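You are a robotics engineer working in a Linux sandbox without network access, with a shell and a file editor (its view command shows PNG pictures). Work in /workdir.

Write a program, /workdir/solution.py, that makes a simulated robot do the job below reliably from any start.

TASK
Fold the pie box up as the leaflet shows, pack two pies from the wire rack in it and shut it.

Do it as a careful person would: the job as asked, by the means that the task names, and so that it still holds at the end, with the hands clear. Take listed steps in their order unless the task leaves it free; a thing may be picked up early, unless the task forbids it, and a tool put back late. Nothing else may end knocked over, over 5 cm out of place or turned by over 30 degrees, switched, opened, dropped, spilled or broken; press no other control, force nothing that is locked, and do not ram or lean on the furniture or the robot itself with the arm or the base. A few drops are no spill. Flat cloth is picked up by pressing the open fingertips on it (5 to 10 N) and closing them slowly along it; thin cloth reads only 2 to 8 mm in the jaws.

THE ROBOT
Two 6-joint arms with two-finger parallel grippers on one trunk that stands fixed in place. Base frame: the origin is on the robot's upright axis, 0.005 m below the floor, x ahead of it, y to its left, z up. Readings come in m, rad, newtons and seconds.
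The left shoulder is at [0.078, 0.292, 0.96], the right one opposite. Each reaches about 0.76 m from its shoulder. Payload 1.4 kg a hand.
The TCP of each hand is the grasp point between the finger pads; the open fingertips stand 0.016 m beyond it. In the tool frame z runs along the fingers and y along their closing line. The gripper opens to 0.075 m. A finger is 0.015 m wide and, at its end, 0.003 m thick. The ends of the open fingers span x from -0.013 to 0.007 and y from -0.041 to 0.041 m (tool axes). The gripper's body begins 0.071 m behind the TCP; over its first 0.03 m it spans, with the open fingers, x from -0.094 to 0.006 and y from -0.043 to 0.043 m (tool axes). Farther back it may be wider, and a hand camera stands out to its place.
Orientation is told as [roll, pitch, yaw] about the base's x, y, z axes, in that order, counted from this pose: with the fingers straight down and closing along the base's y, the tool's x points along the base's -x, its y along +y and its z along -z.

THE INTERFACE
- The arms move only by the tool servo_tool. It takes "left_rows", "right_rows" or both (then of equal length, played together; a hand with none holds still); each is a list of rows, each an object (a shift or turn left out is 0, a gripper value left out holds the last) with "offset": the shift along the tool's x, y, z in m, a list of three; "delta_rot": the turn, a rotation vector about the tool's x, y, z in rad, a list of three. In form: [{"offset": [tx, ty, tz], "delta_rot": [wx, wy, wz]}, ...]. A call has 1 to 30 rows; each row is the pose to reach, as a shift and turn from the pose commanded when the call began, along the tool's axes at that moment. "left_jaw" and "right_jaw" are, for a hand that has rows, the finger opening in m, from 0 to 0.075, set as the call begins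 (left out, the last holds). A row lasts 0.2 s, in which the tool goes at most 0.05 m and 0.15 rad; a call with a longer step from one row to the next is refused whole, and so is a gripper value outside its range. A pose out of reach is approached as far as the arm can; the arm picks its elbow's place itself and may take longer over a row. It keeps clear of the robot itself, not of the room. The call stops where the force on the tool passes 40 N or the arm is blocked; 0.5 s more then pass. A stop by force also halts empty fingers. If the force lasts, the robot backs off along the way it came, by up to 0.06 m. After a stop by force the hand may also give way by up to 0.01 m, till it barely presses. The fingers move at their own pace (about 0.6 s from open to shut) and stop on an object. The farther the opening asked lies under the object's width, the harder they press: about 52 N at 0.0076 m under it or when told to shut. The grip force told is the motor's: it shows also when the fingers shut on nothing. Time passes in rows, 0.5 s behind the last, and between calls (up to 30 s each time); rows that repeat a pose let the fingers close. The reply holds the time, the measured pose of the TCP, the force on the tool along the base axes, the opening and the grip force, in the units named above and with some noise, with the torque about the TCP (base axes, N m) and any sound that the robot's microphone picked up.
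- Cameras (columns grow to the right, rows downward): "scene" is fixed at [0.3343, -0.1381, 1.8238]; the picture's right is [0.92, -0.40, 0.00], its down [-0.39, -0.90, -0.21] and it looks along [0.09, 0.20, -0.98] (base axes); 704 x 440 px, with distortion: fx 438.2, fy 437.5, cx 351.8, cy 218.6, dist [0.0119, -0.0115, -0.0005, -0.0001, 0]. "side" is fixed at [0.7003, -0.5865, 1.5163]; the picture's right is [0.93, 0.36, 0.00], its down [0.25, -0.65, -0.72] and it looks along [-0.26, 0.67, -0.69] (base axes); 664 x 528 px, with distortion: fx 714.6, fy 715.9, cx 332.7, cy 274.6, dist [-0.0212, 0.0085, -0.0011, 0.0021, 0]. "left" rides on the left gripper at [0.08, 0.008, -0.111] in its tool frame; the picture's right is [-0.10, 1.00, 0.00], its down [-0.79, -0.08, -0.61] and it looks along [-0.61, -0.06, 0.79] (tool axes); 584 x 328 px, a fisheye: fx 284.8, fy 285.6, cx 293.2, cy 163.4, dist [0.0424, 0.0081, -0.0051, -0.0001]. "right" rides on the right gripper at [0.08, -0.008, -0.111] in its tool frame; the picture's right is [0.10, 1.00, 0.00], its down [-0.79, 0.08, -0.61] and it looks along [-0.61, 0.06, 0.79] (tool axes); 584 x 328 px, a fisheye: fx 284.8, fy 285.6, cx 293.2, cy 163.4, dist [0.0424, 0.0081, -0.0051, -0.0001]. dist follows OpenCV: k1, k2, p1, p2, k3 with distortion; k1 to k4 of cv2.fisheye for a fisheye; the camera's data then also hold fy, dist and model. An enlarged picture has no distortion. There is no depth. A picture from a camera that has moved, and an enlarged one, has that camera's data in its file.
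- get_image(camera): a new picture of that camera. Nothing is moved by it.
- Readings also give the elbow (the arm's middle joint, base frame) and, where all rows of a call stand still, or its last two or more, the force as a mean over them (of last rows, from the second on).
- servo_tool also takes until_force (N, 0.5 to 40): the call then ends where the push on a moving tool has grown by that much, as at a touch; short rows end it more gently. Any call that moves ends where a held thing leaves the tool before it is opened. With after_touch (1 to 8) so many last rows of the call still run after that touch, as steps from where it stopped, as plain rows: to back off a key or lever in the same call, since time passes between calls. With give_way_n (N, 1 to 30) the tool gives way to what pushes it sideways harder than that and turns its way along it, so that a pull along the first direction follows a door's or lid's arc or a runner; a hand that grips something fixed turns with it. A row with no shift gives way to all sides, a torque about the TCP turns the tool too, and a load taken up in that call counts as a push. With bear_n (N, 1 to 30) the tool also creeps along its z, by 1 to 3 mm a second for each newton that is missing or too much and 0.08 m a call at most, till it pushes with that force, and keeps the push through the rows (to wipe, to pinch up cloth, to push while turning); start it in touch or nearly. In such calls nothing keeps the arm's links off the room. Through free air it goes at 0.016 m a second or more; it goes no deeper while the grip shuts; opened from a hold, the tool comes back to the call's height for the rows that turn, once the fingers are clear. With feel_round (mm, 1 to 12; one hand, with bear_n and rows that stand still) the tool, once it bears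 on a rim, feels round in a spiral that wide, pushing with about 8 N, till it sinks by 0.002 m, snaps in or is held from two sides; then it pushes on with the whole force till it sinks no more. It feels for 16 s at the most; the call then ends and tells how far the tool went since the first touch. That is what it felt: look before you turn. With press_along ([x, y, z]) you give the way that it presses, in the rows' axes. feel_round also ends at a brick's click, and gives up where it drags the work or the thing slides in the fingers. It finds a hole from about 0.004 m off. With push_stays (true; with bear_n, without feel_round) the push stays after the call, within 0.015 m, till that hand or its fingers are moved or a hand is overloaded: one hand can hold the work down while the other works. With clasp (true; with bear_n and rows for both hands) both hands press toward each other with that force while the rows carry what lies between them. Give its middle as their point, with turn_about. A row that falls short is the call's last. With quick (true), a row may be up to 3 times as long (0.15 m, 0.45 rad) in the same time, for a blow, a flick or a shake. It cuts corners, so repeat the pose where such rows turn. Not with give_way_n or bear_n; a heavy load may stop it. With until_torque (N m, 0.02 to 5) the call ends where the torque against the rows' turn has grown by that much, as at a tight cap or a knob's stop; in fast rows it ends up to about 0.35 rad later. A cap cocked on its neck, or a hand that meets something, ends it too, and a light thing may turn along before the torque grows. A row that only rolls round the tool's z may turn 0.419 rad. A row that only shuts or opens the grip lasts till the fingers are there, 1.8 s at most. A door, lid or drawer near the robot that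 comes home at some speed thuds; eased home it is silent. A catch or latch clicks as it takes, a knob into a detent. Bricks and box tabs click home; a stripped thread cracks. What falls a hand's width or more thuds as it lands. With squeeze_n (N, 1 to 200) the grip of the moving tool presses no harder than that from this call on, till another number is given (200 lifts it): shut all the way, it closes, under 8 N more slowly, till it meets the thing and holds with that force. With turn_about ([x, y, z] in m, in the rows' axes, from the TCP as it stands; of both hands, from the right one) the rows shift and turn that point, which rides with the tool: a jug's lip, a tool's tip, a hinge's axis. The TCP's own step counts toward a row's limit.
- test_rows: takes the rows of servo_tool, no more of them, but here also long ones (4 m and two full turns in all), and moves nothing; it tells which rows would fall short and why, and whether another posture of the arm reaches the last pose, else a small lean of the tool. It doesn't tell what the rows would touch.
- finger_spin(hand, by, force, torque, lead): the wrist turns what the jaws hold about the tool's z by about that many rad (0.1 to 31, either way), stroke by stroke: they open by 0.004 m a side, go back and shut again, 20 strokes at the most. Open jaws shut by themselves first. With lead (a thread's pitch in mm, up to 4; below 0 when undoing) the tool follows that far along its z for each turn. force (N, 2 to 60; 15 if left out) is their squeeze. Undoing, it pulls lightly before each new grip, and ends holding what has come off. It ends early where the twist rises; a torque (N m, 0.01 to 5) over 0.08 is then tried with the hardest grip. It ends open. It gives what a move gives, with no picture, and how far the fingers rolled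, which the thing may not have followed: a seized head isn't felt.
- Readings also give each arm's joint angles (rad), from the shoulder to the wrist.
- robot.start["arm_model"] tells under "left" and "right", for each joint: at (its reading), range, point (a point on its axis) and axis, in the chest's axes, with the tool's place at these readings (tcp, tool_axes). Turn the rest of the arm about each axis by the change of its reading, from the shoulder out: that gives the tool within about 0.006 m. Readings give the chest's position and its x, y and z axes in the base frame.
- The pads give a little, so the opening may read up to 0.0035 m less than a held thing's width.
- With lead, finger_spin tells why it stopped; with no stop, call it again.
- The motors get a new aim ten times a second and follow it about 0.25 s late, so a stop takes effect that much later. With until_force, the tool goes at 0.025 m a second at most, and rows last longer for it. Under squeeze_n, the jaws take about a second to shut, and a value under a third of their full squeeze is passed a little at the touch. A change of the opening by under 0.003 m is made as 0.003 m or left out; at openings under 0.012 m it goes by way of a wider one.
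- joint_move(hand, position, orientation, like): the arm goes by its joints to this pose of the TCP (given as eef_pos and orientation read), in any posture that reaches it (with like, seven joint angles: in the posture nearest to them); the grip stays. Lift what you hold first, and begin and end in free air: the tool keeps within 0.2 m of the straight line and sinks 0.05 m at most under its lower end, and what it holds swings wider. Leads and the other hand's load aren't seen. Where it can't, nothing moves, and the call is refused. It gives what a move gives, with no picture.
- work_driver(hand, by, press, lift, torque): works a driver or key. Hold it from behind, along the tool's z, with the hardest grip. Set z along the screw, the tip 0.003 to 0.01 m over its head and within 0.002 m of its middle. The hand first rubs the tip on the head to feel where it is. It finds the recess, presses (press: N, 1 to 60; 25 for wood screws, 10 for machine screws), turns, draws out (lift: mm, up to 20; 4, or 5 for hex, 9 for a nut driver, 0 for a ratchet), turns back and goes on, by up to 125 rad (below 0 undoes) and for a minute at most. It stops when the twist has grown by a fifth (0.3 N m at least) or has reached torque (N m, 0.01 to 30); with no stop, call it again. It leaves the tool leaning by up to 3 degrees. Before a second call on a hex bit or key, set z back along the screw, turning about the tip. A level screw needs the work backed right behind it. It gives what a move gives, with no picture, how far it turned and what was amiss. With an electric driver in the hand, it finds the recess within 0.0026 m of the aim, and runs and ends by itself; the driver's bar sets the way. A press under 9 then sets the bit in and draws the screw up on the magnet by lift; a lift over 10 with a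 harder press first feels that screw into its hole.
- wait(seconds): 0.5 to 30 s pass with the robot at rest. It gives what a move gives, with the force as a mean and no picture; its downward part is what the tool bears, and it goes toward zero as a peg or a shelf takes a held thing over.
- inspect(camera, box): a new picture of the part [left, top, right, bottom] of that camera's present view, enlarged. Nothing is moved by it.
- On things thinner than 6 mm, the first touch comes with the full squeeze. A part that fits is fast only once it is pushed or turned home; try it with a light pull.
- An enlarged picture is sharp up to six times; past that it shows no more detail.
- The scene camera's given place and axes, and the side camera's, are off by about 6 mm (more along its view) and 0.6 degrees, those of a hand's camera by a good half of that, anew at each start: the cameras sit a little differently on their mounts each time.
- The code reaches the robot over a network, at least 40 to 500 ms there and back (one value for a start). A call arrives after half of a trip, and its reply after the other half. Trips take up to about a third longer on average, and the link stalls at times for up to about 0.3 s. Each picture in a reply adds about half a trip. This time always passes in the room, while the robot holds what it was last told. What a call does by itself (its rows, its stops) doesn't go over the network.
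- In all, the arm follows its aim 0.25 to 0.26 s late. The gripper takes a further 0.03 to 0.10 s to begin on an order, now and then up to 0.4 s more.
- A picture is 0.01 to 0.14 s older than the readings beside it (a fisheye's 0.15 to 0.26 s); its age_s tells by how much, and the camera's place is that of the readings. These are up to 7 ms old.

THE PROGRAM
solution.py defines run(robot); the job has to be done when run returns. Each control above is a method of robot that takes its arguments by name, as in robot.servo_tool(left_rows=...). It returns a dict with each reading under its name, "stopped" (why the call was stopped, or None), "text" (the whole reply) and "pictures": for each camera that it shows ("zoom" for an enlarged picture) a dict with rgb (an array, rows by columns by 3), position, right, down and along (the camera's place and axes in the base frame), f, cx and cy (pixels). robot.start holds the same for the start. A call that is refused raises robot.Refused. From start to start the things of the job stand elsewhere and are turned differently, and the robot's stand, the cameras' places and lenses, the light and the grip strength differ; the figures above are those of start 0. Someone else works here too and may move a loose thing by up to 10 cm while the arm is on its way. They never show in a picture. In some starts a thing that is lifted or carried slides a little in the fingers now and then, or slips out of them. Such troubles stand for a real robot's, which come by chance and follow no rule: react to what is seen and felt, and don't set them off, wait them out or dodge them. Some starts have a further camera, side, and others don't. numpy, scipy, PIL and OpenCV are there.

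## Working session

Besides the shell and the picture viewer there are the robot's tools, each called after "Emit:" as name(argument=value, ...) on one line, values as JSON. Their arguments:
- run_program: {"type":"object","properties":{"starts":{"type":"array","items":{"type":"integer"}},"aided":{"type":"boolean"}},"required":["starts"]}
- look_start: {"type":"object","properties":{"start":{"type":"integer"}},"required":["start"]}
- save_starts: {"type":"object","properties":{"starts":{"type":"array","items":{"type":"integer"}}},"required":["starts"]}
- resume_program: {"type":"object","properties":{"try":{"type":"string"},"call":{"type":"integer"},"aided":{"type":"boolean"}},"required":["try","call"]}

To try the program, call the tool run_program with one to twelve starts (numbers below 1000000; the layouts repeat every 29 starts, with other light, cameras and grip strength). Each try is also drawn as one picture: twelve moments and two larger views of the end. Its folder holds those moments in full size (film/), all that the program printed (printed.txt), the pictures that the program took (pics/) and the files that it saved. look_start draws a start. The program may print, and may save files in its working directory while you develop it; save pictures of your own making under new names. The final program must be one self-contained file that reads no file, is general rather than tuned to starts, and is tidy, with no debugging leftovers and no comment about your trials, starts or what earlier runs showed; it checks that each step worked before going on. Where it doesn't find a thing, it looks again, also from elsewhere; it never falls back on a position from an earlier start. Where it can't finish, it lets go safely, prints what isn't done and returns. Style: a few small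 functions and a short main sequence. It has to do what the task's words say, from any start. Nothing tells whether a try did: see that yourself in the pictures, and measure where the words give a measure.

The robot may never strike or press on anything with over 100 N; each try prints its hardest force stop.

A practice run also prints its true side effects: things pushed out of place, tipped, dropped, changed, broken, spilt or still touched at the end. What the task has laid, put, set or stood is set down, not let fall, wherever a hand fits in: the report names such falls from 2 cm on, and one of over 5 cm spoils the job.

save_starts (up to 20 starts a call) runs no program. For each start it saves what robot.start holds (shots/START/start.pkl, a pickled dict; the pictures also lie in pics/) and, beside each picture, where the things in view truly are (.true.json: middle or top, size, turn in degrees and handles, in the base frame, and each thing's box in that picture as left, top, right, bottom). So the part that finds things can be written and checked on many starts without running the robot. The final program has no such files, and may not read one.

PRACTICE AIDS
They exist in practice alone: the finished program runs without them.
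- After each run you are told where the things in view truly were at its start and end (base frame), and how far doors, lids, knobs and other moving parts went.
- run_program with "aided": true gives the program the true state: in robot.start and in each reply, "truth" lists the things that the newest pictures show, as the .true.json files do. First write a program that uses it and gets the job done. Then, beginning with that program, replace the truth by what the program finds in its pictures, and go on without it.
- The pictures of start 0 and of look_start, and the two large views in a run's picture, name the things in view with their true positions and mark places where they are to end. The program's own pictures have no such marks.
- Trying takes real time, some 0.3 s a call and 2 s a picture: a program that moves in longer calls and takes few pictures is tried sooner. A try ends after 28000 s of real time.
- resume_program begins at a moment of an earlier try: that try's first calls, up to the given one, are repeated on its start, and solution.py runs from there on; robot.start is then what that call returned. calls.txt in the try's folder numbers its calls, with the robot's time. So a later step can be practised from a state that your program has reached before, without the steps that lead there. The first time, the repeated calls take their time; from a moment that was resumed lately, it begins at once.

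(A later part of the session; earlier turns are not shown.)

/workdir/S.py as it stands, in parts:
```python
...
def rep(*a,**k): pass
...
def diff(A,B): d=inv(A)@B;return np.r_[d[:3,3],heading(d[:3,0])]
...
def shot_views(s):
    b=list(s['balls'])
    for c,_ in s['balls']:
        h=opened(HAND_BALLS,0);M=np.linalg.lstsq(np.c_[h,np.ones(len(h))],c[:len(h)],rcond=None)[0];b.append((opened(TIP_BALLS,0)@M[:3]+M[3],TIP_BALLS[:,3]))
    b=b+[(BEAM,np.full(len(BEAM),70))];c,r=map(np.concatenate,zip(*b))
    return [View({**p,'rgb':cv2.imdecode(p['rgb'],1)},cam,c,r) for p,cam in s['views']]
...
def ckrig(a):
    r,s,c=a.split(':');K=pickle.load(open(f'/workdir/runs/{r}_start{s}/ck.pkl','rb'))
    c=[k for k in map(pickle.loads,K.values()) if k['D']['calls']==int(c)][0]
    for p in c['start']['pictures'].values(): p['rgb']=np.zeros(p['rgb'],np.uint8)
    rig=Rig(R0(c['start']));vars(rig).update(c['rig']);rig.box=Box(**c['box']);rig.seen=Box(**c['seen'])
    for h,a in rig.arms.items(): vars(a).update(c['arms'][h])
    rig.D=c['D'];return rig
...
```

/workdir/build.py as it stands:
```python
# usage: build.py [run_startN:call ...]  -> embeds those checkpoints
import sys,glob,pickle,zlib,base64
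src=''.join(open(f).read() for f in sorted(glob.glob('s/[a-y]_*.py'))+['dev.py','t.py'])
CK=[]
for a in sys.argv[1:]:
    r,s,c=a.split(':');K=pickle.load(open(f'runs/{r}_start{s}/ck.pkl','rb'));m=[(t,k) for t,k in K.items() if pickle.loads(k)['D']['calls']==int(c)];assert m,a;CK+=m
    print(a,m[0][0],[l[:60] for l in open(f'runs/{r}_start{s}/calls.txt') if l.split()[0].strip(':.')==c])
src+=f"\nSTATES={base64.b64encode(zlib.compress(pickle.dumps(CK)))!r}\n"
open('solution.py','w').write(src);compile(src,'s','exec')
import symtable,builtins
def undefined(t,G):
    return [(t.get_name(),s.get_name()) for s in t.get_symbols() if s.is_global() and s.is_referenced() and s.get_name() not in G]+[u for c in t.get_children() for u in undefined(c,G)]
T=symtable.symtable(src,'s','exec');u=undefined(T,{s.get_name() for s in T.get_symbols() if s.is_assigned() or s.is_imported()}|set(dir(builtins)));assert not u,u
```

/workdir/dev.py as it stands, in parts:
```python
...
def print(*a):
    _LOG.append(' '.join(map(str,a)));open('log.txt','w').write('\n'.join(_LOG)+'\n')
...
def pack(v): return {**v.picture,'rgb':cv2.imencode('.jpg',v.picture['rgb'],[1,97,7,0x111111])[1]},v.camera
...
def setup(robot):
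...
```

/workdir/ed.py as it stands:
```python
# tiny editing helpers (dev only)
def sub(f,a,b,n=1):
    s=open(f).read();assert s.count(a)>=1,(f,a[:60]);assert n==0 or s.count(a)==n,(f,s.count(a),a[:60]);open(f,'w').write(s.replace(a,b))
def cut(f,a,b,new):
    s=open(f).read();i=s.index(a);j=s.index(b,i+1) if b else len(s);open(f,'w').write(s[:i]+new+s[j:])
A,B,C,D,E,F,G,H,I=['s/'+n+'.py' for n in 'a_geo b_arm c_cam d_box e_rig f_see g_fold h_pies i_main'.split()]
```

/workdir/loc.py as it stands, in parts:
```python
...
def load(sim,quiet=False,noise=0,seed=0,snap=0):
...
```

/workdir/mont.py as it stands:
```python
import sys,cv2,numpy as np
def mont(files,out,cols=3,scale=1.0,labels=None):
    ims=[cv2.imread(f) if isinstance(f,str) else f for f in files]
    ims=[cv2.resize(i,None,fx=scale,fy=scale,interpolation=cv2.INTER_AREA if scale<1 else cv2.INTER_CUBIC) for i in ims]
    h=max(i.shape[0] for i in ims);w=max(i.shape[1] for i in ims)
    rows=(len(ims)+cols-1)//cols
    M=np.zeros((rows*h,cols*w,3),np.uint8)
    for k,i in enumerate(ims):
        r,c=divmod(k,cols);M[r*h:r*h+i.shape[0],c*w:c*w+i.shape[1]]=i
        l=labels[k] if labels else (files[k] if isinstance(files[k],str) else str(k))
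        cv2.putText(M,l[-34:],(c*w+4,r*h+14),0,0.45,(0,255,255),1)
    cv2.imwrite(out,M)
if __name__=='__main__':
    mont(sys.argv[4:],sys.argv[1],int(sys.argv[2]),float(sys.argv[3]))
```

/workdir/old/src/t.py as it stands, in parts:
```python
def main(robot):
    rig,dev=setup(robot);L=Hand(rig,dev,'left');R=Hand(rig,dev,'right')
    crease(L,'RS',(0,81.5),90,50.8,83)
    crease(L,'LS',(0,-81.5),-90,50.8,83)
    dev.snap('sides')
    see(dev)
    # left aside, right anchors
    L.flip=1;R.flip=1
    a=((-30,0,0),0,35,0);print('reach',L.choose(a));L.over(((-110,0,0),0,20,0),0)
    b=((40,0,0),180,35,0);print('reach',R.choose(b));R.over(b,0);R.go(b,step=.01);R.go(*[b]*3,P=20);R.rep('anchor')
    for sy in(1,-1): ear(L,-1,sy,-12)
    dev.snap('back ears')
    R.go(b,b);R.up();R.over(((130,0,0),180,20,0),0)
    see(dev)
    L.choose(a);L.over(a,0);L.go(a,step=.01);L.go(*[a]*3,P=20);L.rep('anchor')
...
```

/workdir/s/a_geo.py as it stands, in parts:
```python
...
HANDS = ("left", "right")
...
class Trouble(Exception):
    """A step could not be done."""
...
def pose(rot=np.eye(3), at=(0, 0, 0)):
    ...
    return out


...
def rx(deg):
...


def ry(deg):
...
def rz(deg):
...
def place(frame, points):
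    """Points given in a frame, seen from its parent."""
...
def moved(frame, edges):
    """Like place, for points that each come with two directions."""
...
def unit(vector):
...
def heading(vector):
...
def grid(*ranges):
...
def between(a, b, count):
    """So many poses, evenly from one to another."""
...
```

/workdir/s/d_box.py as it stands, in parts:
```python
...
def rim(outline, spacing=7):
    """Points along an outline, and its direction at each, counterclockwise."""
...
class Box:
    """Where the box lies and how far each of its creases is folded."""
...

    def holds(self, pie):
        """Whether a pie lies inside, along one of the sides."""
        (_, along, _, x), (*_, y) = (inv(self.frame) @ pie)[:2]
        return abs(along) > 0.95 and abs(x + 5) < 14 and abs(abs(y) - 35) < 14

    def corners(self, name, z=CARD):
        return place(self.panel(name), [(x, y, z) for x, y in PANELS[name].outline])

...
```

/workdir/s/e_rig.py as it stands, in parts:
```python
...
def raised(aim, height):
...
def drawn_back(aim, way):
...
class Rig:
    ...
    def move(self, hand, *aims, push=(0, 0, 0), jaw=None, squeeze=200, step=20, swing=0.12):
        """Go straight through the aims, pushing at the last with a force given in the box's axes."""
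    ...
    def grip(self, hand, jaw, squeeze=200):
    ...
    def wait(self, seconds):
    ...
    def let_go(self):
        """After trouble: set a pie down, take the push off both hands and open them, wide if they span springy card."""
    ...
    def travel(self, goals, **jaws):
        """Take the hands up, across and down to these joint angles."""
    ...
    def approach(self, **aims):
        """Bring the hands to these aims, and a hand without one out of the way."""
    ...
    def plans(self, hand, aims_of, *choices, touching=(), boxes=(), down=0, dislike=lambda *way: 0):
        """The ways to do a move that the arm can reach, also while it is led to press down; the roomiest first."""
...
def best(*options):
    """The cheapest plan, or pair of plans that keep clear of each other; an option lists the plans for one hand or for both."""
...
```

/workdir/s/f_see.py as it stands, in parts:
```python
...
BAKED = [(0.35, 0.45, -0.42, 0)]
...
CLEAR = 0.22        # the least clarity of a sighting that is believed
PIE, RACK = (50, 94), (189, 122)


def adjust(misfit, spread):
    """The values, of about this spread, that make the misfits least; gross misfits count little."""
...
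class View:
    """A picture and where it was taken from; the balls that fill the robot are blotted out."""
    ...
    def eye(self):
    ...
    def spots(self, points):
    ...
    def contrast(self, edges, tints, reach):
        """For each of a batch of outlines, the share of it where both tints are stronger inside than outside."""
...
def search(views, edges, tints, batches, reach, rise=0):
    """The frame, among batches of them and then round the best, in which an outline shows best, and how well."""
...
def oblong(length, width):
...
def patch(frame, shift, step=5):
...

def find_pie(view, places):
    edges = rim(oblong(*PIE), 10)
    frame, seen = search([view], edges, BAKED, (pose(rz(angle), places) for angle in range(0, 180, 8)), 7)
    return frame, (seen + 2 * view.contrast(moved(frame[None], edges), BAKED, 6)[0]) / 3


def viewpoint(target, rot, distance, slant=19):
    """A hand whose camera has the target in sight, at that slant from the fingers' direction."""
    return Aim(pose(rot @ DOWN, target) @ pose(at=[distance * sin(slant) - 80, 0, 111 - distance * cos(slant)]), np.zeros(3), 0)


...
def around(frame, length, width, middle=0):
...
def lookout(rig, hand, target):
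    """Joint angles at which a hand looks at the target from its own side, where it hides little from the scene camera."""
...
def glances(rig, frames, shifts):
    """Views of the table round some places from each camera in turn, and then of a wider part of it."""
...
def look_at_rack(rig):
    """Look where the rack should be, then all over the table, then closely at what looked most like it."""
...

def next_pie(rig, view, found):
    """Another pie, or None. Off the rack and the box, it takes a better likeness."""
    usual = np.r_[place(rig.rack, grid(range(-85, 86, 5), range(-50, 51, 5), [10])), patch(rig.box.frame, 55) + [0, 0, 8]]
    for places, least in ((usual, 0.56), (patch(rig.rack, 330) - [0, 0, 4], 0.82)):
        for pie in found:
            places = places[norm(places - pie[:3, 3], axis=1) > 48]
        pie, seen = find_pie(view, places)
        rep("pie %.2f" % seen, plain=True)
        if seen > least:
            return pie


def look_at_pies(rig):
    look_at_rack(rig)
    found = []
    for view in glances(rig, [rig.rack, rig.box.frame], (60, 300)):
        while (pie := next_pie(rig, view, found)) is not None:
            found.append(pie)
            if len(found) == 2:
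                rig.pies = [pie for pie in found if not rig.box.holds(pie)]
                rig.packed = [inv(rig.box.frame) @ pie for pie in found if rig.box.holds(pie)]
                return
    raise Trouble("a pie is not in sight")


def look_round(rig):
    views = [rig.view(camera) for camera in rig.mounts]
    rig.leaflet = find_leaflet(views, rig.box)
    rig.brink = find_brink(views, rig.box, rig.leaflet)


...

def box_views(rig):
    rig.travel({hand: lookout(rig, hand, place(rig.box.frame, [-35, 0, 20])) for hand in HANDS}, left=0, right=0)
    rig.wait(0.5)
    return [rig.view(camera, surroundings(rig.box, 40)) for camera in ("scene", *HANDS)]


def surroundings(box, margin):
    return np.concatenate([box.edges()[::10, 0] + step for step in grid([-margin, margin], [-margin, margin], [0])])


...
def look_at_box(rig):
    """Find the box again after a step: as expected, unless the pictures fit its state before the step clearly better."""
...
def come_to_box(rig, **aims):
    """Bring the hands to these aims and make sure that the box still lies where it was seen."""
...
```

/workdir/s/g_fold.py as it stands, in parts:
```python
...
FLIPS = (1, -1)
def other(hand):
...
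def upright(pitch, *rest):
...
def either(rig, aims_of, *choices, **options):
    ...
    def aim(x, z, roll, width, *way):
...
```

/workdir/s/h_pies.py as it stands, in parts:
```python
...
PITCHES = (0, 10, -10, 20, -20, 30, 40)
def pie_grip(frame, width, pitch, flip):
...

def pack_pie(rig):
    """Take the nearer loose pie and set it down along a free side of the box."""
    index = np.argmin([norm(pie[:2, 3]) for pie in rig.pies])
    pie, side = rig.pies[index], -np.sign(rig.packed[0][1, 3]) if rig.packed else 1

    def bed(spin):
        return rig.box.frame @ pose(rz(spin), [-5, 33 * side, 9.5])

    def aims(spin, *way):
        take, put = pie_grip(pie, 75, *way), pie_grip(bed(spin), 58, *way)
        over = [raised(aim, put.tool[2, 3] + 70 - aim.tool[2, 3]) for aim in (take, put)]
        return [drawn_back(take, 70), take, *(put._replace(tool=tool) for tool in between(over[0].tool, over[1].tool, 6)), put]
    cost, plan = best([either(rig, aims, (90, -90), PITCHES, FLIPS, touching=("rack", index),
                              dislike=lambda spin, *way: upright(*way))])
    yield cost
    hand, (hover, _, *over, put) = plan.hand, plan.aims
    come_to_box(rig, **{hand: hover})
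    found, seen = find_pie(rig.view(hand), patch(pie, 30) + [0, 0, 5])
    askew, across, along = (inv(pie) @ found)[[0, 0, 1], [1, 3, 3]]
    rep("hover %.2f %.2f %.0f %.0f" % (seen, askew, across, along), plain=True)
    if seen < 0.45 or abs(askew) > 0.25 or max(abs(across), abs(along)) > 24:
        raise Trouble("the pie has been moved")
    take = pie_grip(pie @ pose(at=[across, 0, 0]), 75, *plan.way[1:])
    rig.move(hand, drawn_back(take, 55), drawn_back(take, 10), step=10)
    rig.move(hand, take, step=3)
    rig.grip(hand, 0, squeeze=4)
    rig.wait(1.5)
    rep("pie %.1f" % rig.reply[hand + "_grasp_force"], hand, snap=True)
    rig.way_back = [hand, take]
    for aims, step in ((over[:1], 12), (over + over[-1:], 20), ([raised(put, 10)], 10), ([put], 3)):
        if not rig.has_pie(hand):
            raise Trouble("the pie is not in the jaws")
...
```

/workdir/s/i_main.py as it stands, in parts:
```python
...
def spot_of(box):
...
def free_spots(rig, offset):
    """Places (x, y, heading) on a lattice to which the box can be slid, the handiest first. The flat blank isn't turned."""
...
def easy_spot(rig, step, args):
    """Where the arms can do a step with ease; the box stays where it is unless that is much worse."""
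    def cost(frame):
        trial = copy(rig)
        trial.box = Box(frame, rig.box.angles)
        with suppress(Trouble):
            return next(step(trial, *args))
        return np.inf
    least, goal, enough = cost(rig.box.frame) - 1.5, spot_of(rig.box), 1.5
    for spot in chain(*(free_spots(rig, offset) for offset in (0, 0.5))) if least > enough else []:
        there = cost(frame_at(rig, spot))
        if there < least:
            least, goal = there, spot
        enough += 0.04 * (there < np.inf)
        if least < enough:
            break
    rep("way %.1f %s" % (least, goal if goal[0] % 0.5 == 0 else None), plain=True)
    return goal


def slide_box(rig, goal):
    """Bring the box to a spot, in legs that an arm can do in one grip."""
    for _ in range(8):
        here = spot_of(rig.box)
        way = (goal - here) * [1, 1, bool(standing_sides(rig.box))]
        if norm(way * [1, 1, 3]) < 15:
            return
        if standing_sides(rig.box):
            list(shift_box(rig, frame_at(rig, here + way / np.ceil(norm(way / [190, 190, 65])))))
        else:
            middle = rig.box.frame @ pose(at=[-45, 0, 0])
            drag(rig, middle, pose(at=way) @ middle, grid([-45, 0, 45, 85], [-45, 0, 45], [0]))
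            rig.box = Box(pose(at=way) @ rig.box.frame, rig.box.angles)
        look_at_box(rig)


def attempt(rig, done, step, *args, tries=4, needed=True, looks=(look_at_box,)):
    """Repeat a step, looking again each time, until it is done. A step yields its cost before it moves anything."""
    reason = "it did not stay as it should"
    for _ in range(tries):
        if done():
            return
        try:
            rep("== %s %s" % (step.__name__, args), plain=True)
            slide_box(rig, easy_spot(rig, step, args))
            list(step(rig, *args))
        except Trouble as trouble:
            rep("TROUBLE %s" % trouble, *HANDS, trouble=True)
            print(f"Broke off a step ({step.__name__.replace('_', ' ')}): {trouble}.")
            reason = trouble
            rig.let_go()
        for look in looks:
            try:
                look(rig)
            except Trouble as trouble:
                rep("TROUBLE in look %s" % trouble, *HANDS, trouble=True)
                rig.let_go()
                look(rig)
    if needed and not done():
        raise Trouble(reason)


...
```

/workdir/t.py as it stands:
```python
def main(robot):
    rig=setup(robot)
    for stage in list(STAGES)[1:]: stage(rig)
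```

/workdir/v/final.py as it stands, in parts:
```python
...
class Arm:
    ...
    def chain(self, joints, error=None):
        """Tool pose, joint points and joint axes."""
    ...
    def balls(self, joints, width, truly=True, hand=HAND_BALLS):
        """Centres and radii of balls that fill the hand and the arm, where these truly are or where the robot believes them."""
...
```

```bash
cd /workdir && cat > e4.py <<'EOF'
from ed import *
cut(F,'def find_pie(view, places):','def viewpoint(','''def find_pie(views, places, lies=rz(np.arange(0, 180, 8)), rise=0):
    edges = rim(oblong(*PIE), 10)
    frame, seen = search(views, edges, BAKED, (pose(rot, places) for rot in lies), 7, rise)
    return frame, (seen + 2 * views[0].contrast(moved(frame[None], edges), BAKED, 6)[0]) / 3


''')
sub(F,'find_pie(view, places)\n','find_pie([view], places)\n')
cut(F,'def look_at_pies(rig):','def look_round(','''def look_at_stray(rig, pie):
    """A pie that is neither on the rack nor packed may lean on something: the hand cameras show how."""
    views = close_views(rig, pie[:3, 3], around(pie, 170, 170))
    ray = unit(views[0].eye() - pie[:3, 3])
    places = np.concatenate([patch(pie, 12, 6) + rise * ray for rise in range(0, 57, 7)])
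    spins, tilts, rolls = grid(range(-16, 17, 8), range(-48, 49, 12), range(-45, 46, 15)).T
    return find_pie(views, places, pie[:3, :3] @ rz(spins) @ rx(tilts) @ ry(rolls), rise=2)[0]


def look_at_pies(rig):
    look_at_rack(rig)
    found = []
    for view in glances(rig, [rig.rack, rig.box.frame], (60, 300)):
        while (pie := next_pie(rig, view, found)) is not None:
            found.append(pie)
            if len(found) == 2:
                rig.packed = [inv(rig.box.frame) @ pie for pie in found if rig.box.holds(pie)]
                rig.pies = [pie if pie[2, 3] > rig.rack[2, 3] + 5 else look_at_stray(rig, pie)
                            for pie in found if not rig.box.holds(pie)]
                return
    raise Trouble("a pie is not in sight")


''')
cut(F,'def box_views(rig):','def surroundings(','''def close_views(rig, target, points):
    rig.travel({hand: lookout(rig, hand, target) for hand in HANDS}, left=0, right=0)
    rig.wait(0.5)
    return [rig.view(camera, points) for camera in ("scene", *HANDS)]


def box_views(rig):
    return close_views(rig, place(rig.box.frame, [-35, 0, 20]), surroundings(rig.box, 40))


''')
cut(H,'def pack_pie(rig):','    rig.move(hand, drawn_back(take, 55)','''def pack_pie(rig):
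    """Take the nearer loose pie and set it down along a free side of the box, out of the other pie's way."""
    index = np.argmin([norm(pie[:2, 3]) for pie in rig.pies])
    pie, mate = rig.pies[index], rig.packed[0] if rig.packed else inv(rig.box.frame) @ rig.pies[1 - index]

    def bed(spin):
        return rig.box.frame @ pose(rz(spin), [-5, np.copysign(33, -mate[1, 3]), 9.5])

    def aims(spin, width, *way):
        take, put = pie_grip(pie, width, *way), pie_grip(bed(spin), 58, *way)
        over = raised(take, put.tool[2, 3] - take.tool[2, 3] + 70 + 40 * abs(pie[2, 1])).tool, raised(put, 70).tool
        return [drawn_back(take, 70), take, *(put._replace(tool=tool) for tool in between(*over, 6)), put]
    cost, plan = best([either(rig, aims, (90, -90), (75, 60), PITCHES, FLIPS, touching=("rack", index),
                              dislike=lambda spin, width, *way: upright(*way) + (75 - width) / 20)])
    yield cost
    hand, (hover, _, *over, put) = plan.hand, plan.aims
    come_to_box(rig, **{hand: hover})
    found, seen = find_pie([rig.view(hand)], patch(pie, 30) + [0, 0, 5], rz(np.arange(-88, 89, 8)) @ pie[:3, :3])
    askew, across, along = (inv(pie) @ found)[[0, 0, 1], [1, 3, 3]]
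    rep("hover %.2f %.2f %.0f %.0f" % (seen, askew, across, along), plain=True)
    if seen < 0.45 or abs(askew) > 0.25 or max(abs(across), abs(along)) > 24:
        raise Trouble("the pie has been moved")
    take = pie_grip(pie @ pose(at=[across, 0, 0]), *plan.way[1:])
''')
EOF
python3 e4.py
cat > t_drop.py <<'EOF'
DATA=[];_cv=close_views
def tp(rig):
    B=inv(rig.box.frame)@D.G
    return [(place(B,np.array(p['centre'])*1000),p['yaw']-heading(rig.box.frame[:,0]),p['tilt'],np.array(p['foot_top_z'])*1000+B[2,3]) for p in D.pies]
def show(rig): print('TRUE',['%s y%.0f t%.0f z%s'%(f0(c),y%180,t,f0(z)) for c,y,t,z in tp(rig)])
def close_views(rig,t,p):
    V=_cv(rig,t,p)
    if len(p)==8: DATA.append(dict(kind='stray',views=[pack(v) for v in V],balls=[a.balls(a.joints,a.jaw) for a in rig.arms.values()],box=vars(rig.box).copy(),true=tp(rig),pie=D.pie))
    return V
_ls=look_at_stray
def look_at_stray(rig,pie):
    D.pie=pie;f=_ls(rig,pie);b=inv(rig.box.frame)@f
    print('STRAY flat',f0((inv(rig.box.frame)@pie)[:3,3]),'->',f0(place(b,[0,0,7])),f0(Rotation.from_matrix(b[:3,:3]).as_euler('ZXY',True)));return f
_fp=find_pie
def find_pie(views,*a,**k):
    rig=D.rig
    if len(views)==1 and not any(d.get('id') is views[0] for d in DATA[-1:]):
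        for d in DATA: d.pop('id',0)
        DATA.append(dict(kind='hover' if len(a)>1 else 'glance',id=views[0],views=[pack(v) for v in views],balls=[x.balls(x.joints,x.jaw) for x in rig.arms.values()],box=vars(rig.box).copy(),true=tp(rig),pies=list(rig.pies),rack=rig.rack))
    return _fp(views,*a,**k)
def drop(rig,x,y,spin,packed):
    pie=rig.box.frame@rig.packed[-1] if packed else rig.pies[0]
    def aims(s,*way):
        take,put=pie_grip(pie,62,*way),pie_grip(rig.box.frame@pose(rz(spin+s),[x,y,9.5]),58,*way)
        over=[raised(aim,put.tool[2,3]+70-aim.tool[2,3]) for aim in (take,put)]
        return [drawn_back(take,70),take,*(put._replace(tool=t) for t in between(over[0].tool,over[1].tool,6))]
    _,plan=best([either(rig,aims,(0,180),PITCHES,FLIPS,touching=('rack',0),dislike=lambda s,*w:upright(*w))])
    hand,(hover,take,*over)=plan.hand,plan.aims
    rig.approach(**{hand:hover});rig.move(hand,drawn_back(take,10),step=10);rig.move(hand,take,step=3);rig.grip(hand,0,squeeze=4);rig.wait(1.5)
    rig.move(hand,over[0],step=12);rig.move(hand,*over,over[-1]);rig.grip(hand,50);rig.wait(1);rig.let_go()
    print('DROP',x,y,spin)
def main(robot):
    rig=setup(robot);look_at_box(rig)
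    slide_box(rig,easy_spot(rig,pack_pie,()))
    looks=(look_at_box,look_at_pies)
    try:
        for d in DROPS:
            drop(rig,*d,bool(rig.packed));look_at_box(rig);show(rig);look_at_pies(rig);D.troubles=0
            attempt(rig,lambda:len(rig.packed)>=1 and all(p[2,3]>rig.rack[2,3]+5 and norm((p-rig.rack)[:3,3])<70 for p in rig.pies),pack_pie,tries=2,looks=looks);show(rig)
    finally:
        for d in DATA: d.pop('id',0)
        pickle.dump(DATA,open('data.pkl','wb'))
EOF
grep -n "index = np.argmin" s/h_pies.py; sed -n 253,262p runs/085_start162/log.txt | cut -c1-120; sed -n 251,255p runs/085_start159/log.txt | cut -c1-120; python3 - <<'EOF'
from S import *
for a in '085:162:936','085:159:961','085:157:959':
    r=ckrig(a);print(a,spot_of(r.box),[diff(r.box.frame,p).round() for p in r.pies])
EOF
```

```text
50:    index = np.argmin([norm(pie[:2, 3]) for pie in rig.pies])
== pack_pie () ck936
way -0.3 None
plan 1.25 [r, 1.25, 90, 30, -1]
hover 0.95 -0.02 -0 -6
pie 5.8 c945 [1 0 0] 0/0 | |e[2 1 2] w41 P[0 0 -1]
set c949 [1 0 0] -0/0 | |e[1 0 2] w41 P[-1 0 -1]
look 0.61 err(-1 0 0) c957 [1 0 0] 0/0 |
rack 0.56
pie 1.00
pie 0.88
== pack_pie () ck961
way -0.3 None
plan 1.15 [l, 1.15, 90, 30, 1]
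hover 0.79 -0.03 2 2
pie 4.5 c971 [2 -1 0] -0/0 | |e[0 0 3] w43 P[0 0 -1]
085:162:936 [433.4   33.14 -72.86] [array([230.,  78.,  20.,  73.]), array([210.,  -7.,  20.,  80.])]
085:159:961 [456.3   72.63 -60.47] [array([193., -40.,  20.,  68.]), array([ 156., -121.,   20.,   60.])]
085:157:959 [432.2   68.45 -60.53] [array([166., -68.,  20.,  98.]), array([ 184., -154.,   20.,  104.])]
```

```bash
cd /workdir && cat > e5.py <<'EOF'
from ed import *
sub(D,'''    def holds(self, pie):
''','''    def bears(self, pie):
        """Whether a pie lies in or on the box in any way."""
        return (np.abs(inv(self.frame) @ pie)[:2, 3] < (72, 85)).all()

    def holds(self, pie):
''')
sub(H,'''    """Take the nearer loose pie and set it down along a free side of the box, out of the other pie's way."""
    index = np.argmin([norm(pie[:2, 3]) for pie in rig.pies])
''','''    """Take a pie that lies awry in the box, or else the nearer one, and set it down at the side away from the other."""
    index = np.argmin([0 if rig.box.bears(pie) else norm(pie[:2, 3]) for pie in rig.pies])
''')
sub(I,'''    for spot in chain(*(free_spots(rig, offset) for offset in (0, 0.5))) if least > enough else []:
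''','''    stay = least < enough or any(map(rig.box.bears, rig.pies))
    for spot in [] if stay else chain(*(free_spots(rig, offset) for offset in (0, 0.5))):
''')
sub(I,'def slide_box(rig, goal):','def slide_box(rig, goal, looks):')
sub(I,'''            rig.box = Box(pose(at=way) @ rig.box.frame, rig.box.angles)
        look_at_box(rig)
''','''            rig.box = Box(pose(at=way) @ rig.box.frame, rig.box.angles)
        for look in looks:
            look(rig)
''')
sub(I,'slide_box(rig, easy_spot(rig, step, args))','slide_box(rig, easy_spot(rig, step, args), looks)')
sub('t_drop.py','slide_box(rig,easy_spot(rig,pack_pie,()))','slide_box(rig,easy_spot(rig,pack_pie,()),[look_at_box])')
EOF
python3 e5.py; (echo 'DROPS=[(38,33,90),(52,-10,60),(5,-52,35),(95,-20,90),(0,-68,90),(52,-62,45)]'; cat t_drop.py) > t.py; python3 build.py 085:162:936
```

```text
085:162:936 2126.9 ['936 2126.9 s wait\n']
```

Emit:
resume_program(try="085_start162", call=936, aided=true)

```text
start 162: the program ran to its end; ended at 2633 s after 242 calls; force stops 0; side effects: bx pie1 was dropped, not set down; pie was let fall 5 cm into its place; picture: runs/087_start162/film.png
truly, at the start (base frame, m): pie box middle [0.397, 0.125, 0.723], turned 18.0 degrees; pie middle [0.574, -0.165, 0.749], turned -180.0 degrees; pie box inside top [0.397, 0.126, 0.724], turned 18.0 degrees; pie middle [0.486, -0.17, 0.749], turned -173.0 degrees; pie box left side middle [0.295, 0.092, 0.723], turned to 0.0 degrees (shut 90.0, open 0.0); pie box left back ear middle [0.267, 0.182, 0.723], turned to 0.0 degrees (shut 90.0, open 0.0); pie box left front ear middle [0.324, 0.002, 0.723], turned to -0.0 degrees (shut 90.0, open 0.0); pie box back wall middle [0.369, 0.215, 0.723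], turned to -0.0 degrees (shut 90.0, open 0.0); pie box front wall middle [0.426, 0.034, 0.723], turned to -0.0 degrees (shut 90.0, open 0.0); pie box wall top middle [0.435, 0.007, 0.723], turned to -0.0 degrees (shut 90.0, open 0.0); pie box inner wall middle [0.443, -0.02, 0.723], turned to -0.0 degrees (shut 90.0, open 0.0); pie box left lid wing middle [0.249, 0.274, 0.723], turned to 0.0 degrees (shut 90.0, open 0.0); pie box right side middle [0.499, 0.157, 0.723], turned to -0.0 degrees (shut 90.0, open 0.0); pie box lid middle [0.342, 0.3, 0.723], turned to 0.0 degrees (shut 90.0, open 0.0); pie box right back ear middle [0.471, 0.247, 0.723], turned to 0.0 degrees (shut 90.0, open 0.0); pie box right front ear middle [0.528, 0.067, 0.723], turned to -0.0 degrees (shut 90.0, open 0.0)
truly, at the end (base frame, m): pie box middle [0.431, 0.035, 0.723], turned 16.0 degrees; pie middle [0.443, -0.074, 0.761], turned -164.0 degrees; pie box inside top [0.431, 0.037, 0.724], turned 16.0 degrees; pie middle [0.486, -0.17, 0.749], turned -172.0 degrees; napkin middle [0.472, -0.472, 0.743], its own corners [[0.424, -0.504, 0.724], [0.5, -0.559, 0.727], [0.54, -0.515, 0.725], [0.448, -0.347, 0.724]], 28% lying open; pie box lid flap middle [0.365, 0.264, 0.813], turned to 56.6 degrees (shut 90.0, open 0.0); teal t-shirt middle [0.323, 0.735, 0.745], its own corners (two of the hem, then the upper outer ends) [[0.238, 0.703, 0.723], [0.315, 0.654, 0.736], [0.39, 0.655, 0.732], [0.274, 0.83, 0.722]], the middle of its top edge [0.433, 0.717, 0.735], 24% lying open; pie box left lid wing middle [0.311, 0.178, 0.787], turned to 91.4 degrees (shut 90.0, open 0.0); pie box lid middle [0.383, 0.203, 0.768], turned to -0.5 degrees (shut 90.0, open 0.0); pie box right lid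 wing middle [0.458, 0.22, 0.787], turned to 89.7 degrees (shut 90.0, open 0.0)
truly, parts that move: pie box left side turns from 90 (shut) to 0 (open) degrees: 0 at the start, 0 to 147.3 on the way, 89.2 at the end; pie box left back ear turns from 90 (shut) to 0 (open) degrees: 0 at the start, -30.1 to 159.8 on the way, 90.7 at the end; pie box left front ear turns from 90 (shut) to 0 (open) degrees: -0 at the start, -30.1 to 159.4 on the way, 89.6 at the end; pie box back wall turns from 90 (shut) to 0 (open) degrees: -0 at the start, -2.2 to 78.7 on the way, 23.3 at the end; pie box front wall turns from 90 (shut) to 0 (open) degrees: -0 at the start, -0 to 90.6 on the way, 89.4 at the end; pie box wall top turns from 90 (shut) to 0 (open) degrees: -0 at the start, -0.2 to 98.3 on the way, 90.5 at the end; pie box inner wall turns from 90 (shut) to 0 (open) degrees: -0 at the start, -0 to 110.1 on the way, 88.7 at the end; pie box left lid wing turns from 90 (shut) to 0 (open) degrees: 0 at the start, 0 to 152.9 on the way, 91.4 at the end
```

```bash
cd /workdir; grep -v '^rack\|^look\|^way' runs/087_start162/log.txt | cut -c1-200; ls runs/087_start162
```

```text
resume c936 [1 0 0] -0/0 |LS89 RS89 LF90 RF90 LB91 RB90 FW89 WT90 IW89 BW22 LW92 FL57 RW90
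DROP 38 33 90
TRUE ['36 34 43 y90 t44 z1 86', '211 -7 26 y80 t0 z12 39']
pie 0.97
pie 0.59
STRAY flat 50 41 8 -> 32 30 48 91 -36 -15
== pack_pie () ck975
plan 0.42 [l, 0.42, 90, 75, 0, 1]
hover 0.76 -0.01 -0 0
pie 3.2 c984 [2 0 0] -0/0 | |e[-1 2 2] w39 P[0 0 0]
set c988 [2 0 0] -0/0 | |e[0 1 7] w39 P[0 0 -2]
pie 0.97
pie 0.81
TRUE ['-9 35 15 y90 t0 z1 29', '211 -7 26 y80 t0 z12 39']
DROP 52 -10 60
TRUE ['29 -14 42 y59 t38 z-1 85', '211 -8 26 y80 t0 z12 39']
pie 0.97
pie 0.66
STRAY flat 30 -8 8 -> 28 -16 43 -132 24 30
== pack_pie () ck1037
plan 0.43 [l, 0.43, -90, 75, 10, -1]
hover 0.79 0.03 1 -5
pie 2.6 c1046 [1 0 0] 0/0 | |e[-1 2 1] w45 P[0 0 0]
set c1050 [1 0 0] 0/0 | |e[0 -2 1] w40 P[0 0 0]
pie 0.97
pie 0.87
TRUE ['-6 31 15 y90 t0 z1 29', '211 -8 26 y80 t0 z12 39']
DROP 5 -52 35
TRUE ['1 -44 41 y25 t36 z-1 84', '211 -7 26 y80 t0 z12 39']
pie 0.97
pie 0.66
STRAY flat 1 -45 8 -> 0 -46 48 -144 24 -15
== pack_pie () ck1100
plan 1.06 [r, 1.06, -90, 75, 30, 1]
hover 0.78 0.03 -1 5
pie 5.2 c1109 [1 -1 0] 0/0 | |e[0 0 -1] w41 P[1 0 1]
set c1113 [1 -1 0] 0/0 | |e[-1 1 5] w41 P[-1 0 -1]
pie 0.97
pie 0.87
TRUE ['-5 33 15 y89 t0 z1 29', '210 -7 26 y80 t0 z12 39']
DROP 95 -20 90
TRUE ['109 -19 38 y90 t39 z-2 79', '214 -4 26 y82 t0 z12 39']
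pie 0.97
pie 0.43
pie 0.60
pie 0.42
pie 0.57
pie 0.53
pie 0.54
pie 0.40
pie 0.70
pie 0.41
pie 0.57
pie 0.46
pie 0.55
EXC Trouble('a pie is not in sight') [('run', 1918), ('main', 1960), ('look_at_pies', 997)]
END [('108 -19 38', 39), ('212 -5 26', 0)] LS89 RS89 LF90 RF90 LB91 RB90 FW89 WT90 IW89 BW23 LID-0 LW91 FL57 RW90
calls.txt
ck.pkl
data.pkl
film
film.png
log.txt
pics
printed.txt
shots.pkl
snaps.jpg
solution.py
```

```bash
cd /workdir && cat > pd.py <<'EOF'
from S import *
def data(r): return pickle.load(open(f'runs/{r}/data.pkl','rb'))
def crop(v,c,half=85,size=220,frames=()):
    p=v.spots(np.array(c,float));h=v.picture['f']*half/norm(c-v.eye())*(1.0);k=size/2/h
    M=np.array([[k,0,size/2-k*p[0]],[0,k,size/2-k*p[1]]]);im=v.picture['rgb'][...,::-1].copy();im[np.isnan(v.shade[...,0])]//=2
    im=cv2.warpAffine(im,M,(size,size),flags=cv2.INTER_CUBIC)
    for f,col in zip(frames,[(0,255,0),(255,0,0),(0,0,255)]):
        for q in v.spots(place(f,rim(oblong(*PIE),10)[:,0])): cv2.circle(im,np.int32(M@[*q,1]),1,col,-1)
    return im
EOF
python3 - <<'EOF'
from pd import *
D=data('087_start162');print([d['kind'] for d in D])
R=[]
for i,d in enumerate(D):
    if d['kind']=='stray':
        c=place(d['box']['frame'],d['true'][0][0]);R+=[crop(v,c) for v in shot_views(d)+shot_views(D[i+1])]
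for d in D[-6:]:
    c=place(d['box']['frame'],d['true'][0][0]);R+=[crop(v,c) for v in shot_views(d)]
R+=[0*R[0]]*(-len(R)%6)
cv2.imwrite('v/p.jpg',np.vstack([np.hstack(R[i:i+6]) for i in range(0,len(R),6)]))
EOF
```

```text
['glance', 'stray', 'hover', 'glance', 'glance', 'stray', 'hover', 'glance', 'glance', 'stray', 'hover', 'glance', 'glance', 'glance', 'glance', 'glance', 'glance', 'glance']
```

View /workdir/v/p.jpg

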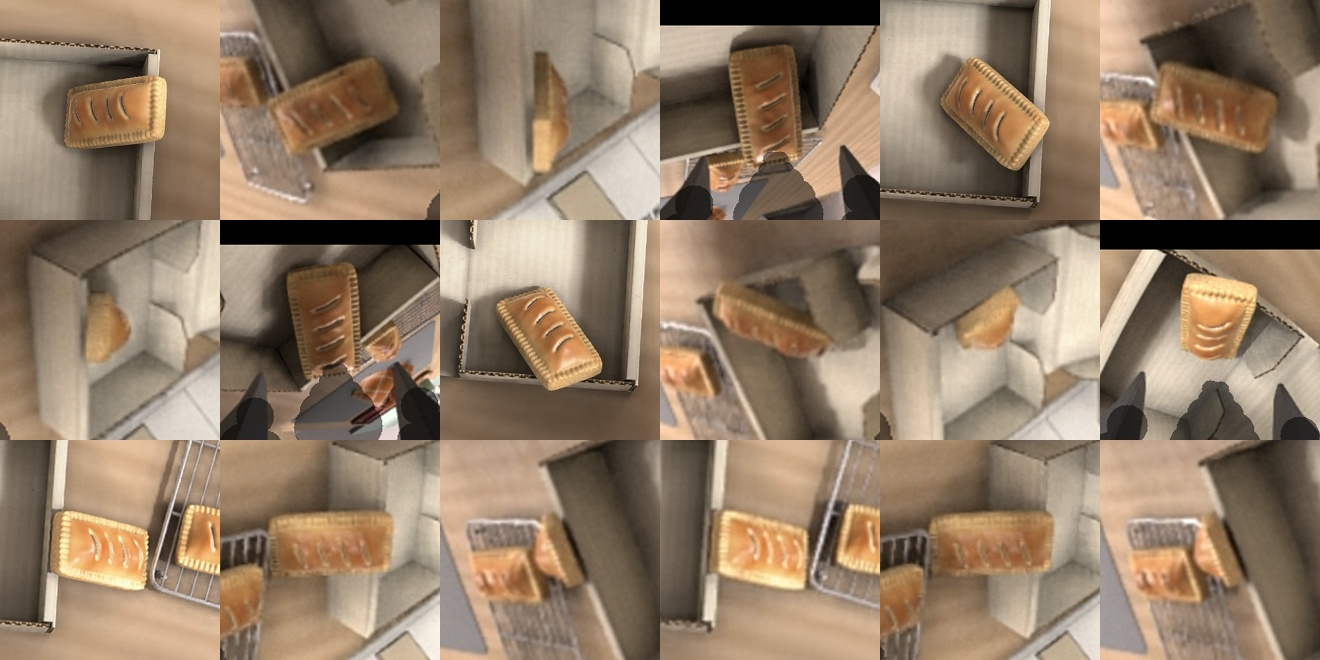

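```bash
cd /workdir && cat runs/08[25]*/log.txt | grep -E '^pie [01]\.[0-9][0-9]$' | cut -c5-8 | sort | uniq -c | tr -s ' \n' ' '; echo; cat runs/08[25]*/log.txt | grep -E '^hover' | cut -c7-10 | sort | tr '\n' ' '; echo; python3 - <<'EOF'
from pd import *
D=data('087_start162')
for i,d in enumerate(D):
    if d['kind']!='glance' : continue
    B=d['box']['frame'];V=shot_views(d);T=[place(B,t[0]) for t in d['true']];o=''
    for ex in (T[1:],T):
        P=patch(B,135)+[0,0,35]
        for c in ex: P=P[norm((P-c)[:,:2],axis=1)>48]
        t=time.time();f,s=find_pie(V,P,rz(np.arange(0,360,8))@rx(33));o+=' | %.2f %s'%(s,diff(B,f).round())
    print(i,d['true'][0][0].round(),d['true'][0][2],o,round(time.time()-t,1))
EOF
```

```text
 1 0.52 1 0.77 1 0.86 1 0.87 6 0.88 3 0.89 3 0.90 6 0.91 2 0.92 3 0.93 7 0.94 5 0.95 6 0.96 11 0.97 12 0.98 28 0.99 97 1.00 
0.68 0.69 0.70 0.71 0.72 0.75 0.76 0.78 0.78 0.79 0.79 0.79 0.80 0.81 0.81 0.82 0.82 0.83 0.84 0.85 0.86 0.87 0.88 0.88 0.90 0.90 0.92 0.93 0.93 0.93 0.95 0.96 0.96 0.97 0.97 0.98 0.99 0.99 0.99 0.99 1.00 1.00 1.00 
0 [36. 34. 43.] 44  | 0.65 [ 46.  35.  35. 110.] | 0.36 [-27. -49.  35. -93.] 0.7
3 [-9. 35. 15.] 0  | 0.70 [-5. 29. 35. 98.] | 0.36 [-27. -50.  35. -95.] 0.8
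4 [ 29. -14.  42.] 38  | 0.76 [  33.  -15.   35. -135.] | 0.37 [-25. -50.  35.  92.] 0.7
7 [-6. 31. 15.] 0  | 0.71 [-13.  25.  35.  97.] | 0.38 [-28. -50.  35. -94.] 0.6
8 [  1. -44.  41.] 36  | 0.81 [   1.  -51.   35. -144.] | 0.34 [ -1.  26.  35. 180.] 0.7
11 [-5. 33. 15.] 0  | 0.72 [-5. 27. 35. 98.] | 0.40 [-27. -49.  35. -94.] 0.6
12 [109. -19.  38.] 39  | 0.86 [103. -20.  35.  88.] | 0.36 [-28. -50.  35. -94.] 0.7
13 [109. -19.  38.] 39  | 0.67 [105. -21.  35.  86.] | 0.35 [  64.  118.   35. -146.] 0.7
14 [109. -19.  38.] 39  | 0.75 [116. -12.  35. 100.] | 0.52 [ 92.  46.  35. 117.] 0.8
15 [109. -19.  38.] 39  | 0.84 [103. -20.  35.  88.] | 0.34 [-25.  40.  35.  91.] 0.6
16 [109. -19.  38.] 39  | 0.66 [105. -21.  35.  83.] | 0.45 [ 147.  -57.   35. -152.] 0.8
17 [109. -19.  38.] 39  | 0.73 [115. -12.  35. 100.] | 0.51 [-33. -45.  35.  88.] 0.8
```

```bash
cd /workdir && cat > e6.py <<'EOF'
from ed import *
sub(F,'''PIE, RACK = (50, 94), (189, 122)
''','''PIE, RACK = (50, 94), (189, 122)
LYING = rz(np.arange(-88, 89, 8))
LEANING = np.concatenate([LYING @ lean(side * angle) for side in (-1, 1) for lean, angle in ((rx, 25), (rx, 40), (ry, 45))])
''')
sub(F,'lies=rz(np.arange(0, 180, 8)), rise=0','lies, rise=0')
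sub(H,'rz(np.arange(-88, 89, 8)) @ pie[:3, :3]','LYING @ pie[:3, :3]')
cut(F,'def next_pie(','def look_round(','''def look_closely(rig, view, pie):
    """A pie that has slipped may lean on something: the hand cameras show how."""
    def aims(spin, pitch):
        return [viewpoint(pie[:3, 3], rz(spin) @ ry(-pitch), 270, 24)]
    views = [view]
    for hand, side in zip(HANDS, (-60, 60)):
        for plan in rig.plans(hand, aims, range(-90, 91, 30), (0, 15, 30),
                              dislike=lambda spin, pitch: (abs(spin - side) + 3 * pitch) / 100)[:1]:
            rig.approach(**{hand: plan.aims[0]})
            rig.wait(0.5)
            views.append(rig.view(hand))
    ray = view.eye() - pie[:3, 3]
    rises = np.arange(6, 63, 7) + rig.box.frame[2, 3] - pie[2, 3]
    places = np.concatenate([patch(pose(at=pie[:3, 3] + ray * rise / ray[2]), 12, 6) for rise in rises])
    spins, tilts, rolls = grid(range(-24, 25, 8), range(-48, 49, 12), range(-45, 46, 15)).T
    return find_pie(views, places, rz(heading(pie[:, 1]) + 90 + spins) @ rx(tilts) @ ry(rolls), rise=1)[0]


def next_pie(rig, view, found):
    """Another pie, or None: on the rack or in the box, else flat on the table, else leaning on the box."""
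    usual = np.r_[place(rig.rack, grid(range(-85, 86, 5), range(-50, 51, 5), [10])), patch(rig.box.frame, 55) + [0, 0, 8]]
    for places, lies, least in ((usual, LYING, 0.56), (patch(rig.rack, 330) - [0, 0, 4], LYING, 0.82),
                                (patch(rig.box.frame, 135) + [0, 0, 35], LEANING, 0.58)):
        for pie in found:
            places = places[norm(places[:, :2] - pie[:2, 3], axis=1) > 48]
        pie, seen = find_pie([view], places, lies)
        rep("pie %.2f" % seen, plain=True)
        if seen > 0.72 and (rig.box.holds(pie) or np.isclose(pie[2, 3], usual[0, 2])):
            return pie
        if seen > least:
            return look_closely(rig, view, pie)


def look_at_pies(rig):
    look_at_rack(rig)
    found = []
    for view in glances(rig, [rig.rack, rig.box.frame], (60, 300)):
        while (pie := next_pie(rig, view, found)) is not None:
            found.append(pie)
            if len(found) == 2:
                rig.pies = [pie for pie in found if not rig.box.holds(pie)]
                rig.packed = [inv(rig.box.frame) @ pie for pie in found if rig.box.holds(pie)]
                return
    raise Trouble("a pie is not in sight")


''')
cut(F,'def close_views(','def surroundings(','''def box_views(rig):
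    rig.travel({hand: lookout(rig, hand, place(rig.box.frame, [-35, 0, 20])) for hand in HANDS}, left=0, right=0)
    rig.wait(0.5)
    return [rig.view(camera, surroundings(rig.box, 40)) for camera in ("scene", *HANDS)]


''')
cut(D,'''        """Whether a pie lies inside, along''','    def corners(','''        """Whether a pie lies flat inside, along one of the sides."""
        (_, along, _, x), (*_, y), (*_, z) = (inv(self.frame) @ pie)[:3]
        return abs(along) > 0.95 and abs(x + 5) < 14 and abs(abs(y) - 35) < 14 and z < 20

''')
cut('t_drop.py','def close_views(','def drop(','''_lc=look_closely
def look_closely(rig,view,pie):
    D.pie=pie;f=_lc(rig,view,pie);b=inv(rig.box.frame)@f
    print('STRAY flat',f0((inv(rig.box.frame)@pie)[:3,3]),'->',f0(place(b,[0,0,7])),f0(Rotation.from_matrix(b[:3,:3]).as_euler('ZXY',True)));return f
_fp=find_pie
def find_pie(views,*a,**k):
    rig=D.rig
    if k or not any(d.get('id') is views[0] for d in DATA[-2:]):
        for d in DATA[:-2]: d.pop('id',0)
        DATA.append(dict(kind='stray' if k else 'glance' if a[1] is LYING else 'hover',id=views[0],views=[pack(v) for v in views],masks=[cv2.imencode('.png',np.isnan(v.shade[...,0]).astype(np.uint8))[1] for v in views],box=vars(rig.box).copy(),true=tp(rig),pies=list(rig.pies),rack=rig.rack,pie=getattr(D,'pie',0)))
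    return _fp(views,*a,**k)
''')
sub('t_drop.py',';_cv=close_views','')
sub('t_drop.py','''            attempt(rig,lambda:len(rig.packed)>=1 and all(p[2,3]>rig.rack[2,3]+5 and norm((p-rig.rack)[:3,3])<70 for p in rig.pies),pack_pie,tries=2,looks=looks);show(rig)
''','''            attempt(rig,lambda:len(rig.packed)>=1 and all(p[2,3]>rig.rack[2,3]+5 and norm((p-rig.rack)[:3,3])<70 for p in rig.pies),pack_pie,tries=3,looks=looks);show(rig)
''')
sub('t_drop.py','drop(rig,*d,bool(rig.packed))','drop(rig,*d[:3],bool(rig.packed) and len(d)<4)')
EOF
python3 e6.py; cat >> pd.py <<'EOF'
def dviews(d):
    if 'masks' not in d: return shot_views(d)
    V=[View({**p,'rgb':cv2.imdecode(p['rgb'],1)},cam,np.zeros((0,3)),np.zeros(0)) for p,cam in d['views']]
    for v,m in zip(V,d['masks']): v.shade[cv2.imdecode(m,0)>0]=np.nan
    return V
EOF
(echo 'DROPS=[(95,-20,90),(38,33,90),(50,-15,55),(0,-62,90),(10,-112,20),(52,-62,45),(0,-92,90)]'; cat t_drop.py) > t.py; python3 build.py 085:162:936
```

```text
085:162:936 2126.9 ['936 2126.9 s wait\n']
```

Emit:
resume_program(try="085_start162", call=936, aided=true)

```text
start 162: the program ran to its end; ended at 2852 s after 347 calls; force stops 0; side effects: bx pie1 was dropped, not set down; pie was let fall 6 cm into its place; picture: runs/088_start162/film.png
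truly, at the start (base frame, m): pie box middle [0.397, 0.125, 0.723], turned 18.0 degrees; pie middle [0.574, -0.165, 0.749], turned -180.0 degrees; pie box inside top [0.397, 0.126, 0.724], turned 18.0 degrees; pie middle [0.486, -0.17, 0.749], turned -173.0 degrees; pie box left side middle [0.295, 0.092, 0.723], turned to 0.0 degrees (shut 90.0, open 0.0); pie box left back ear middle [0.267, 0.182, 0.723], turned to 0.0 degrees (shut 90.0, open 0.0); pie box left front ear middle [0.324, 0.002, 0.723], turned to -0.0 degrees (shut 90.0, open 0.0); pie box back wall middle [0.369, 0.215, 0.723], turned to -0.0 degrees (shut 90.0, open 0.0); pie box front wall middle [0.426, 0.034, 0.723], turned to -0.0 degrees (shut 90.0, open 0.0); pie box wall top middle [0.435, 0.007, 0.723], turned to -0.0 degrees (shut 90.0, open 0.0); pie box inner wall middle [0.443, -0.02, 0.723], turned to -0.0 degrees (shut 90.0, open 0.0); pie box left lid wing middle [0.249, 0.274, 0.723], turned to 0.0 degrees (shut 90.0, open 0.0); pie box right side middle [0.499, 0.157, 0.723], turned to -0.0 degrees (shut 90.0, open 0.0); pie box lid middle [0.342, 0.3, 0.723], turned to 0.0 degrees (shut 90.0, open 0.0); pie box right back ear middle [0.471, 0.247, 0.723], turned to 0.0 degrees (shut 90.0, open 0.0); pie box right front ear middle [0.528, 0.067, 0.723], turned to -0.0 degrees (shut 90.0, open 0.0)
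truly, at the end (base frame, m): pie box middle [0.426, 0.041, 0.723], turned 16.0 degrees; pie middle [0.401, 0.021, 0.738], turned -171.0 degrees; pie box inside top [0.425, 0.042, 0.724], turned 16.0 degrees; pie middle [0.486, -0.17, 0.749], turned -172.0 degrees; napkin middle [0.472, -0.472, 0.743], its own corners [[0.424, -0.504, 0.724], [0.5, -0.559, 0.727], [0.54, -0.515, 0.725], [0.448, -0.347, 0.724]], 28% lying open; pie box lid flap middle [0.36, 0.268, 0.815], turned to 56.6 degrees (shut 90.0, open 0.0); teal t-shirt middle [0.323, 0.735, 0.745], its own corners (two of the hem, then the upper outer ends) [[0.238, 0.703, 0.723], [0.315, 0.654, 0.736], [0.39, 0.655, 0.732], [0.274, 0.83, 0.722]], the middle of its top edge [0.433, 0.717, 0.735], 24% lying open; pie box left lid wing middle [0.305, 0.183, 0.788], turned to 91.4 degrees (shut 90.0, open 0.0); pie box lid middle [0.377, 0.208, 0.769], turned to -1.3 degrees (shut 90.0, open 0.0); pie box right lid wing middle [0.453, 0.225, 0.788], turned to 89.7 degrees (shut 90.0, open 0.0)
truly, parts that move: pie box left side turns from 90 (shut) to 0 (open) degrees: 0 at the start, 0 to 89.3 on the way, 89.2 at the end; pie box left back ear turns from 90 (shut) to 0 (open) degrees: 0 at the start, 0 to 90.7 on the way, 90.6 at the end; pie box left front ear turns from 90 (shut) to 0 (open) degrees: -0 at the start, -0 to 89.6 on the way, 89.6 at the end; pie box back wall turns from 90 (shut) to 0 (open) degrees: -0 at the start, -0 to 24.5 on the way, 24.5 at the end; pie box front wall turns from 90 (shut) to 0 (open) degrees: -0 at the start, -0 to 89.6 on the way, 89.4 at the end; pie box wall top turns from 90 (shut) to 0 (open) degrees: -0 at the start, -0 to 90.8 on the way, 90.8 at the end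; pie box inner wall turns from 90 (shut) to 0 (open) degrees: -0 at the start, -0 to 88.7 on the way, 88.4 at the end; pie box left lid wing turns from 90 (shut) to 0 (open) degrees: 0 at the start, 0 to 91.5 on the way, 91.4 at the end
```

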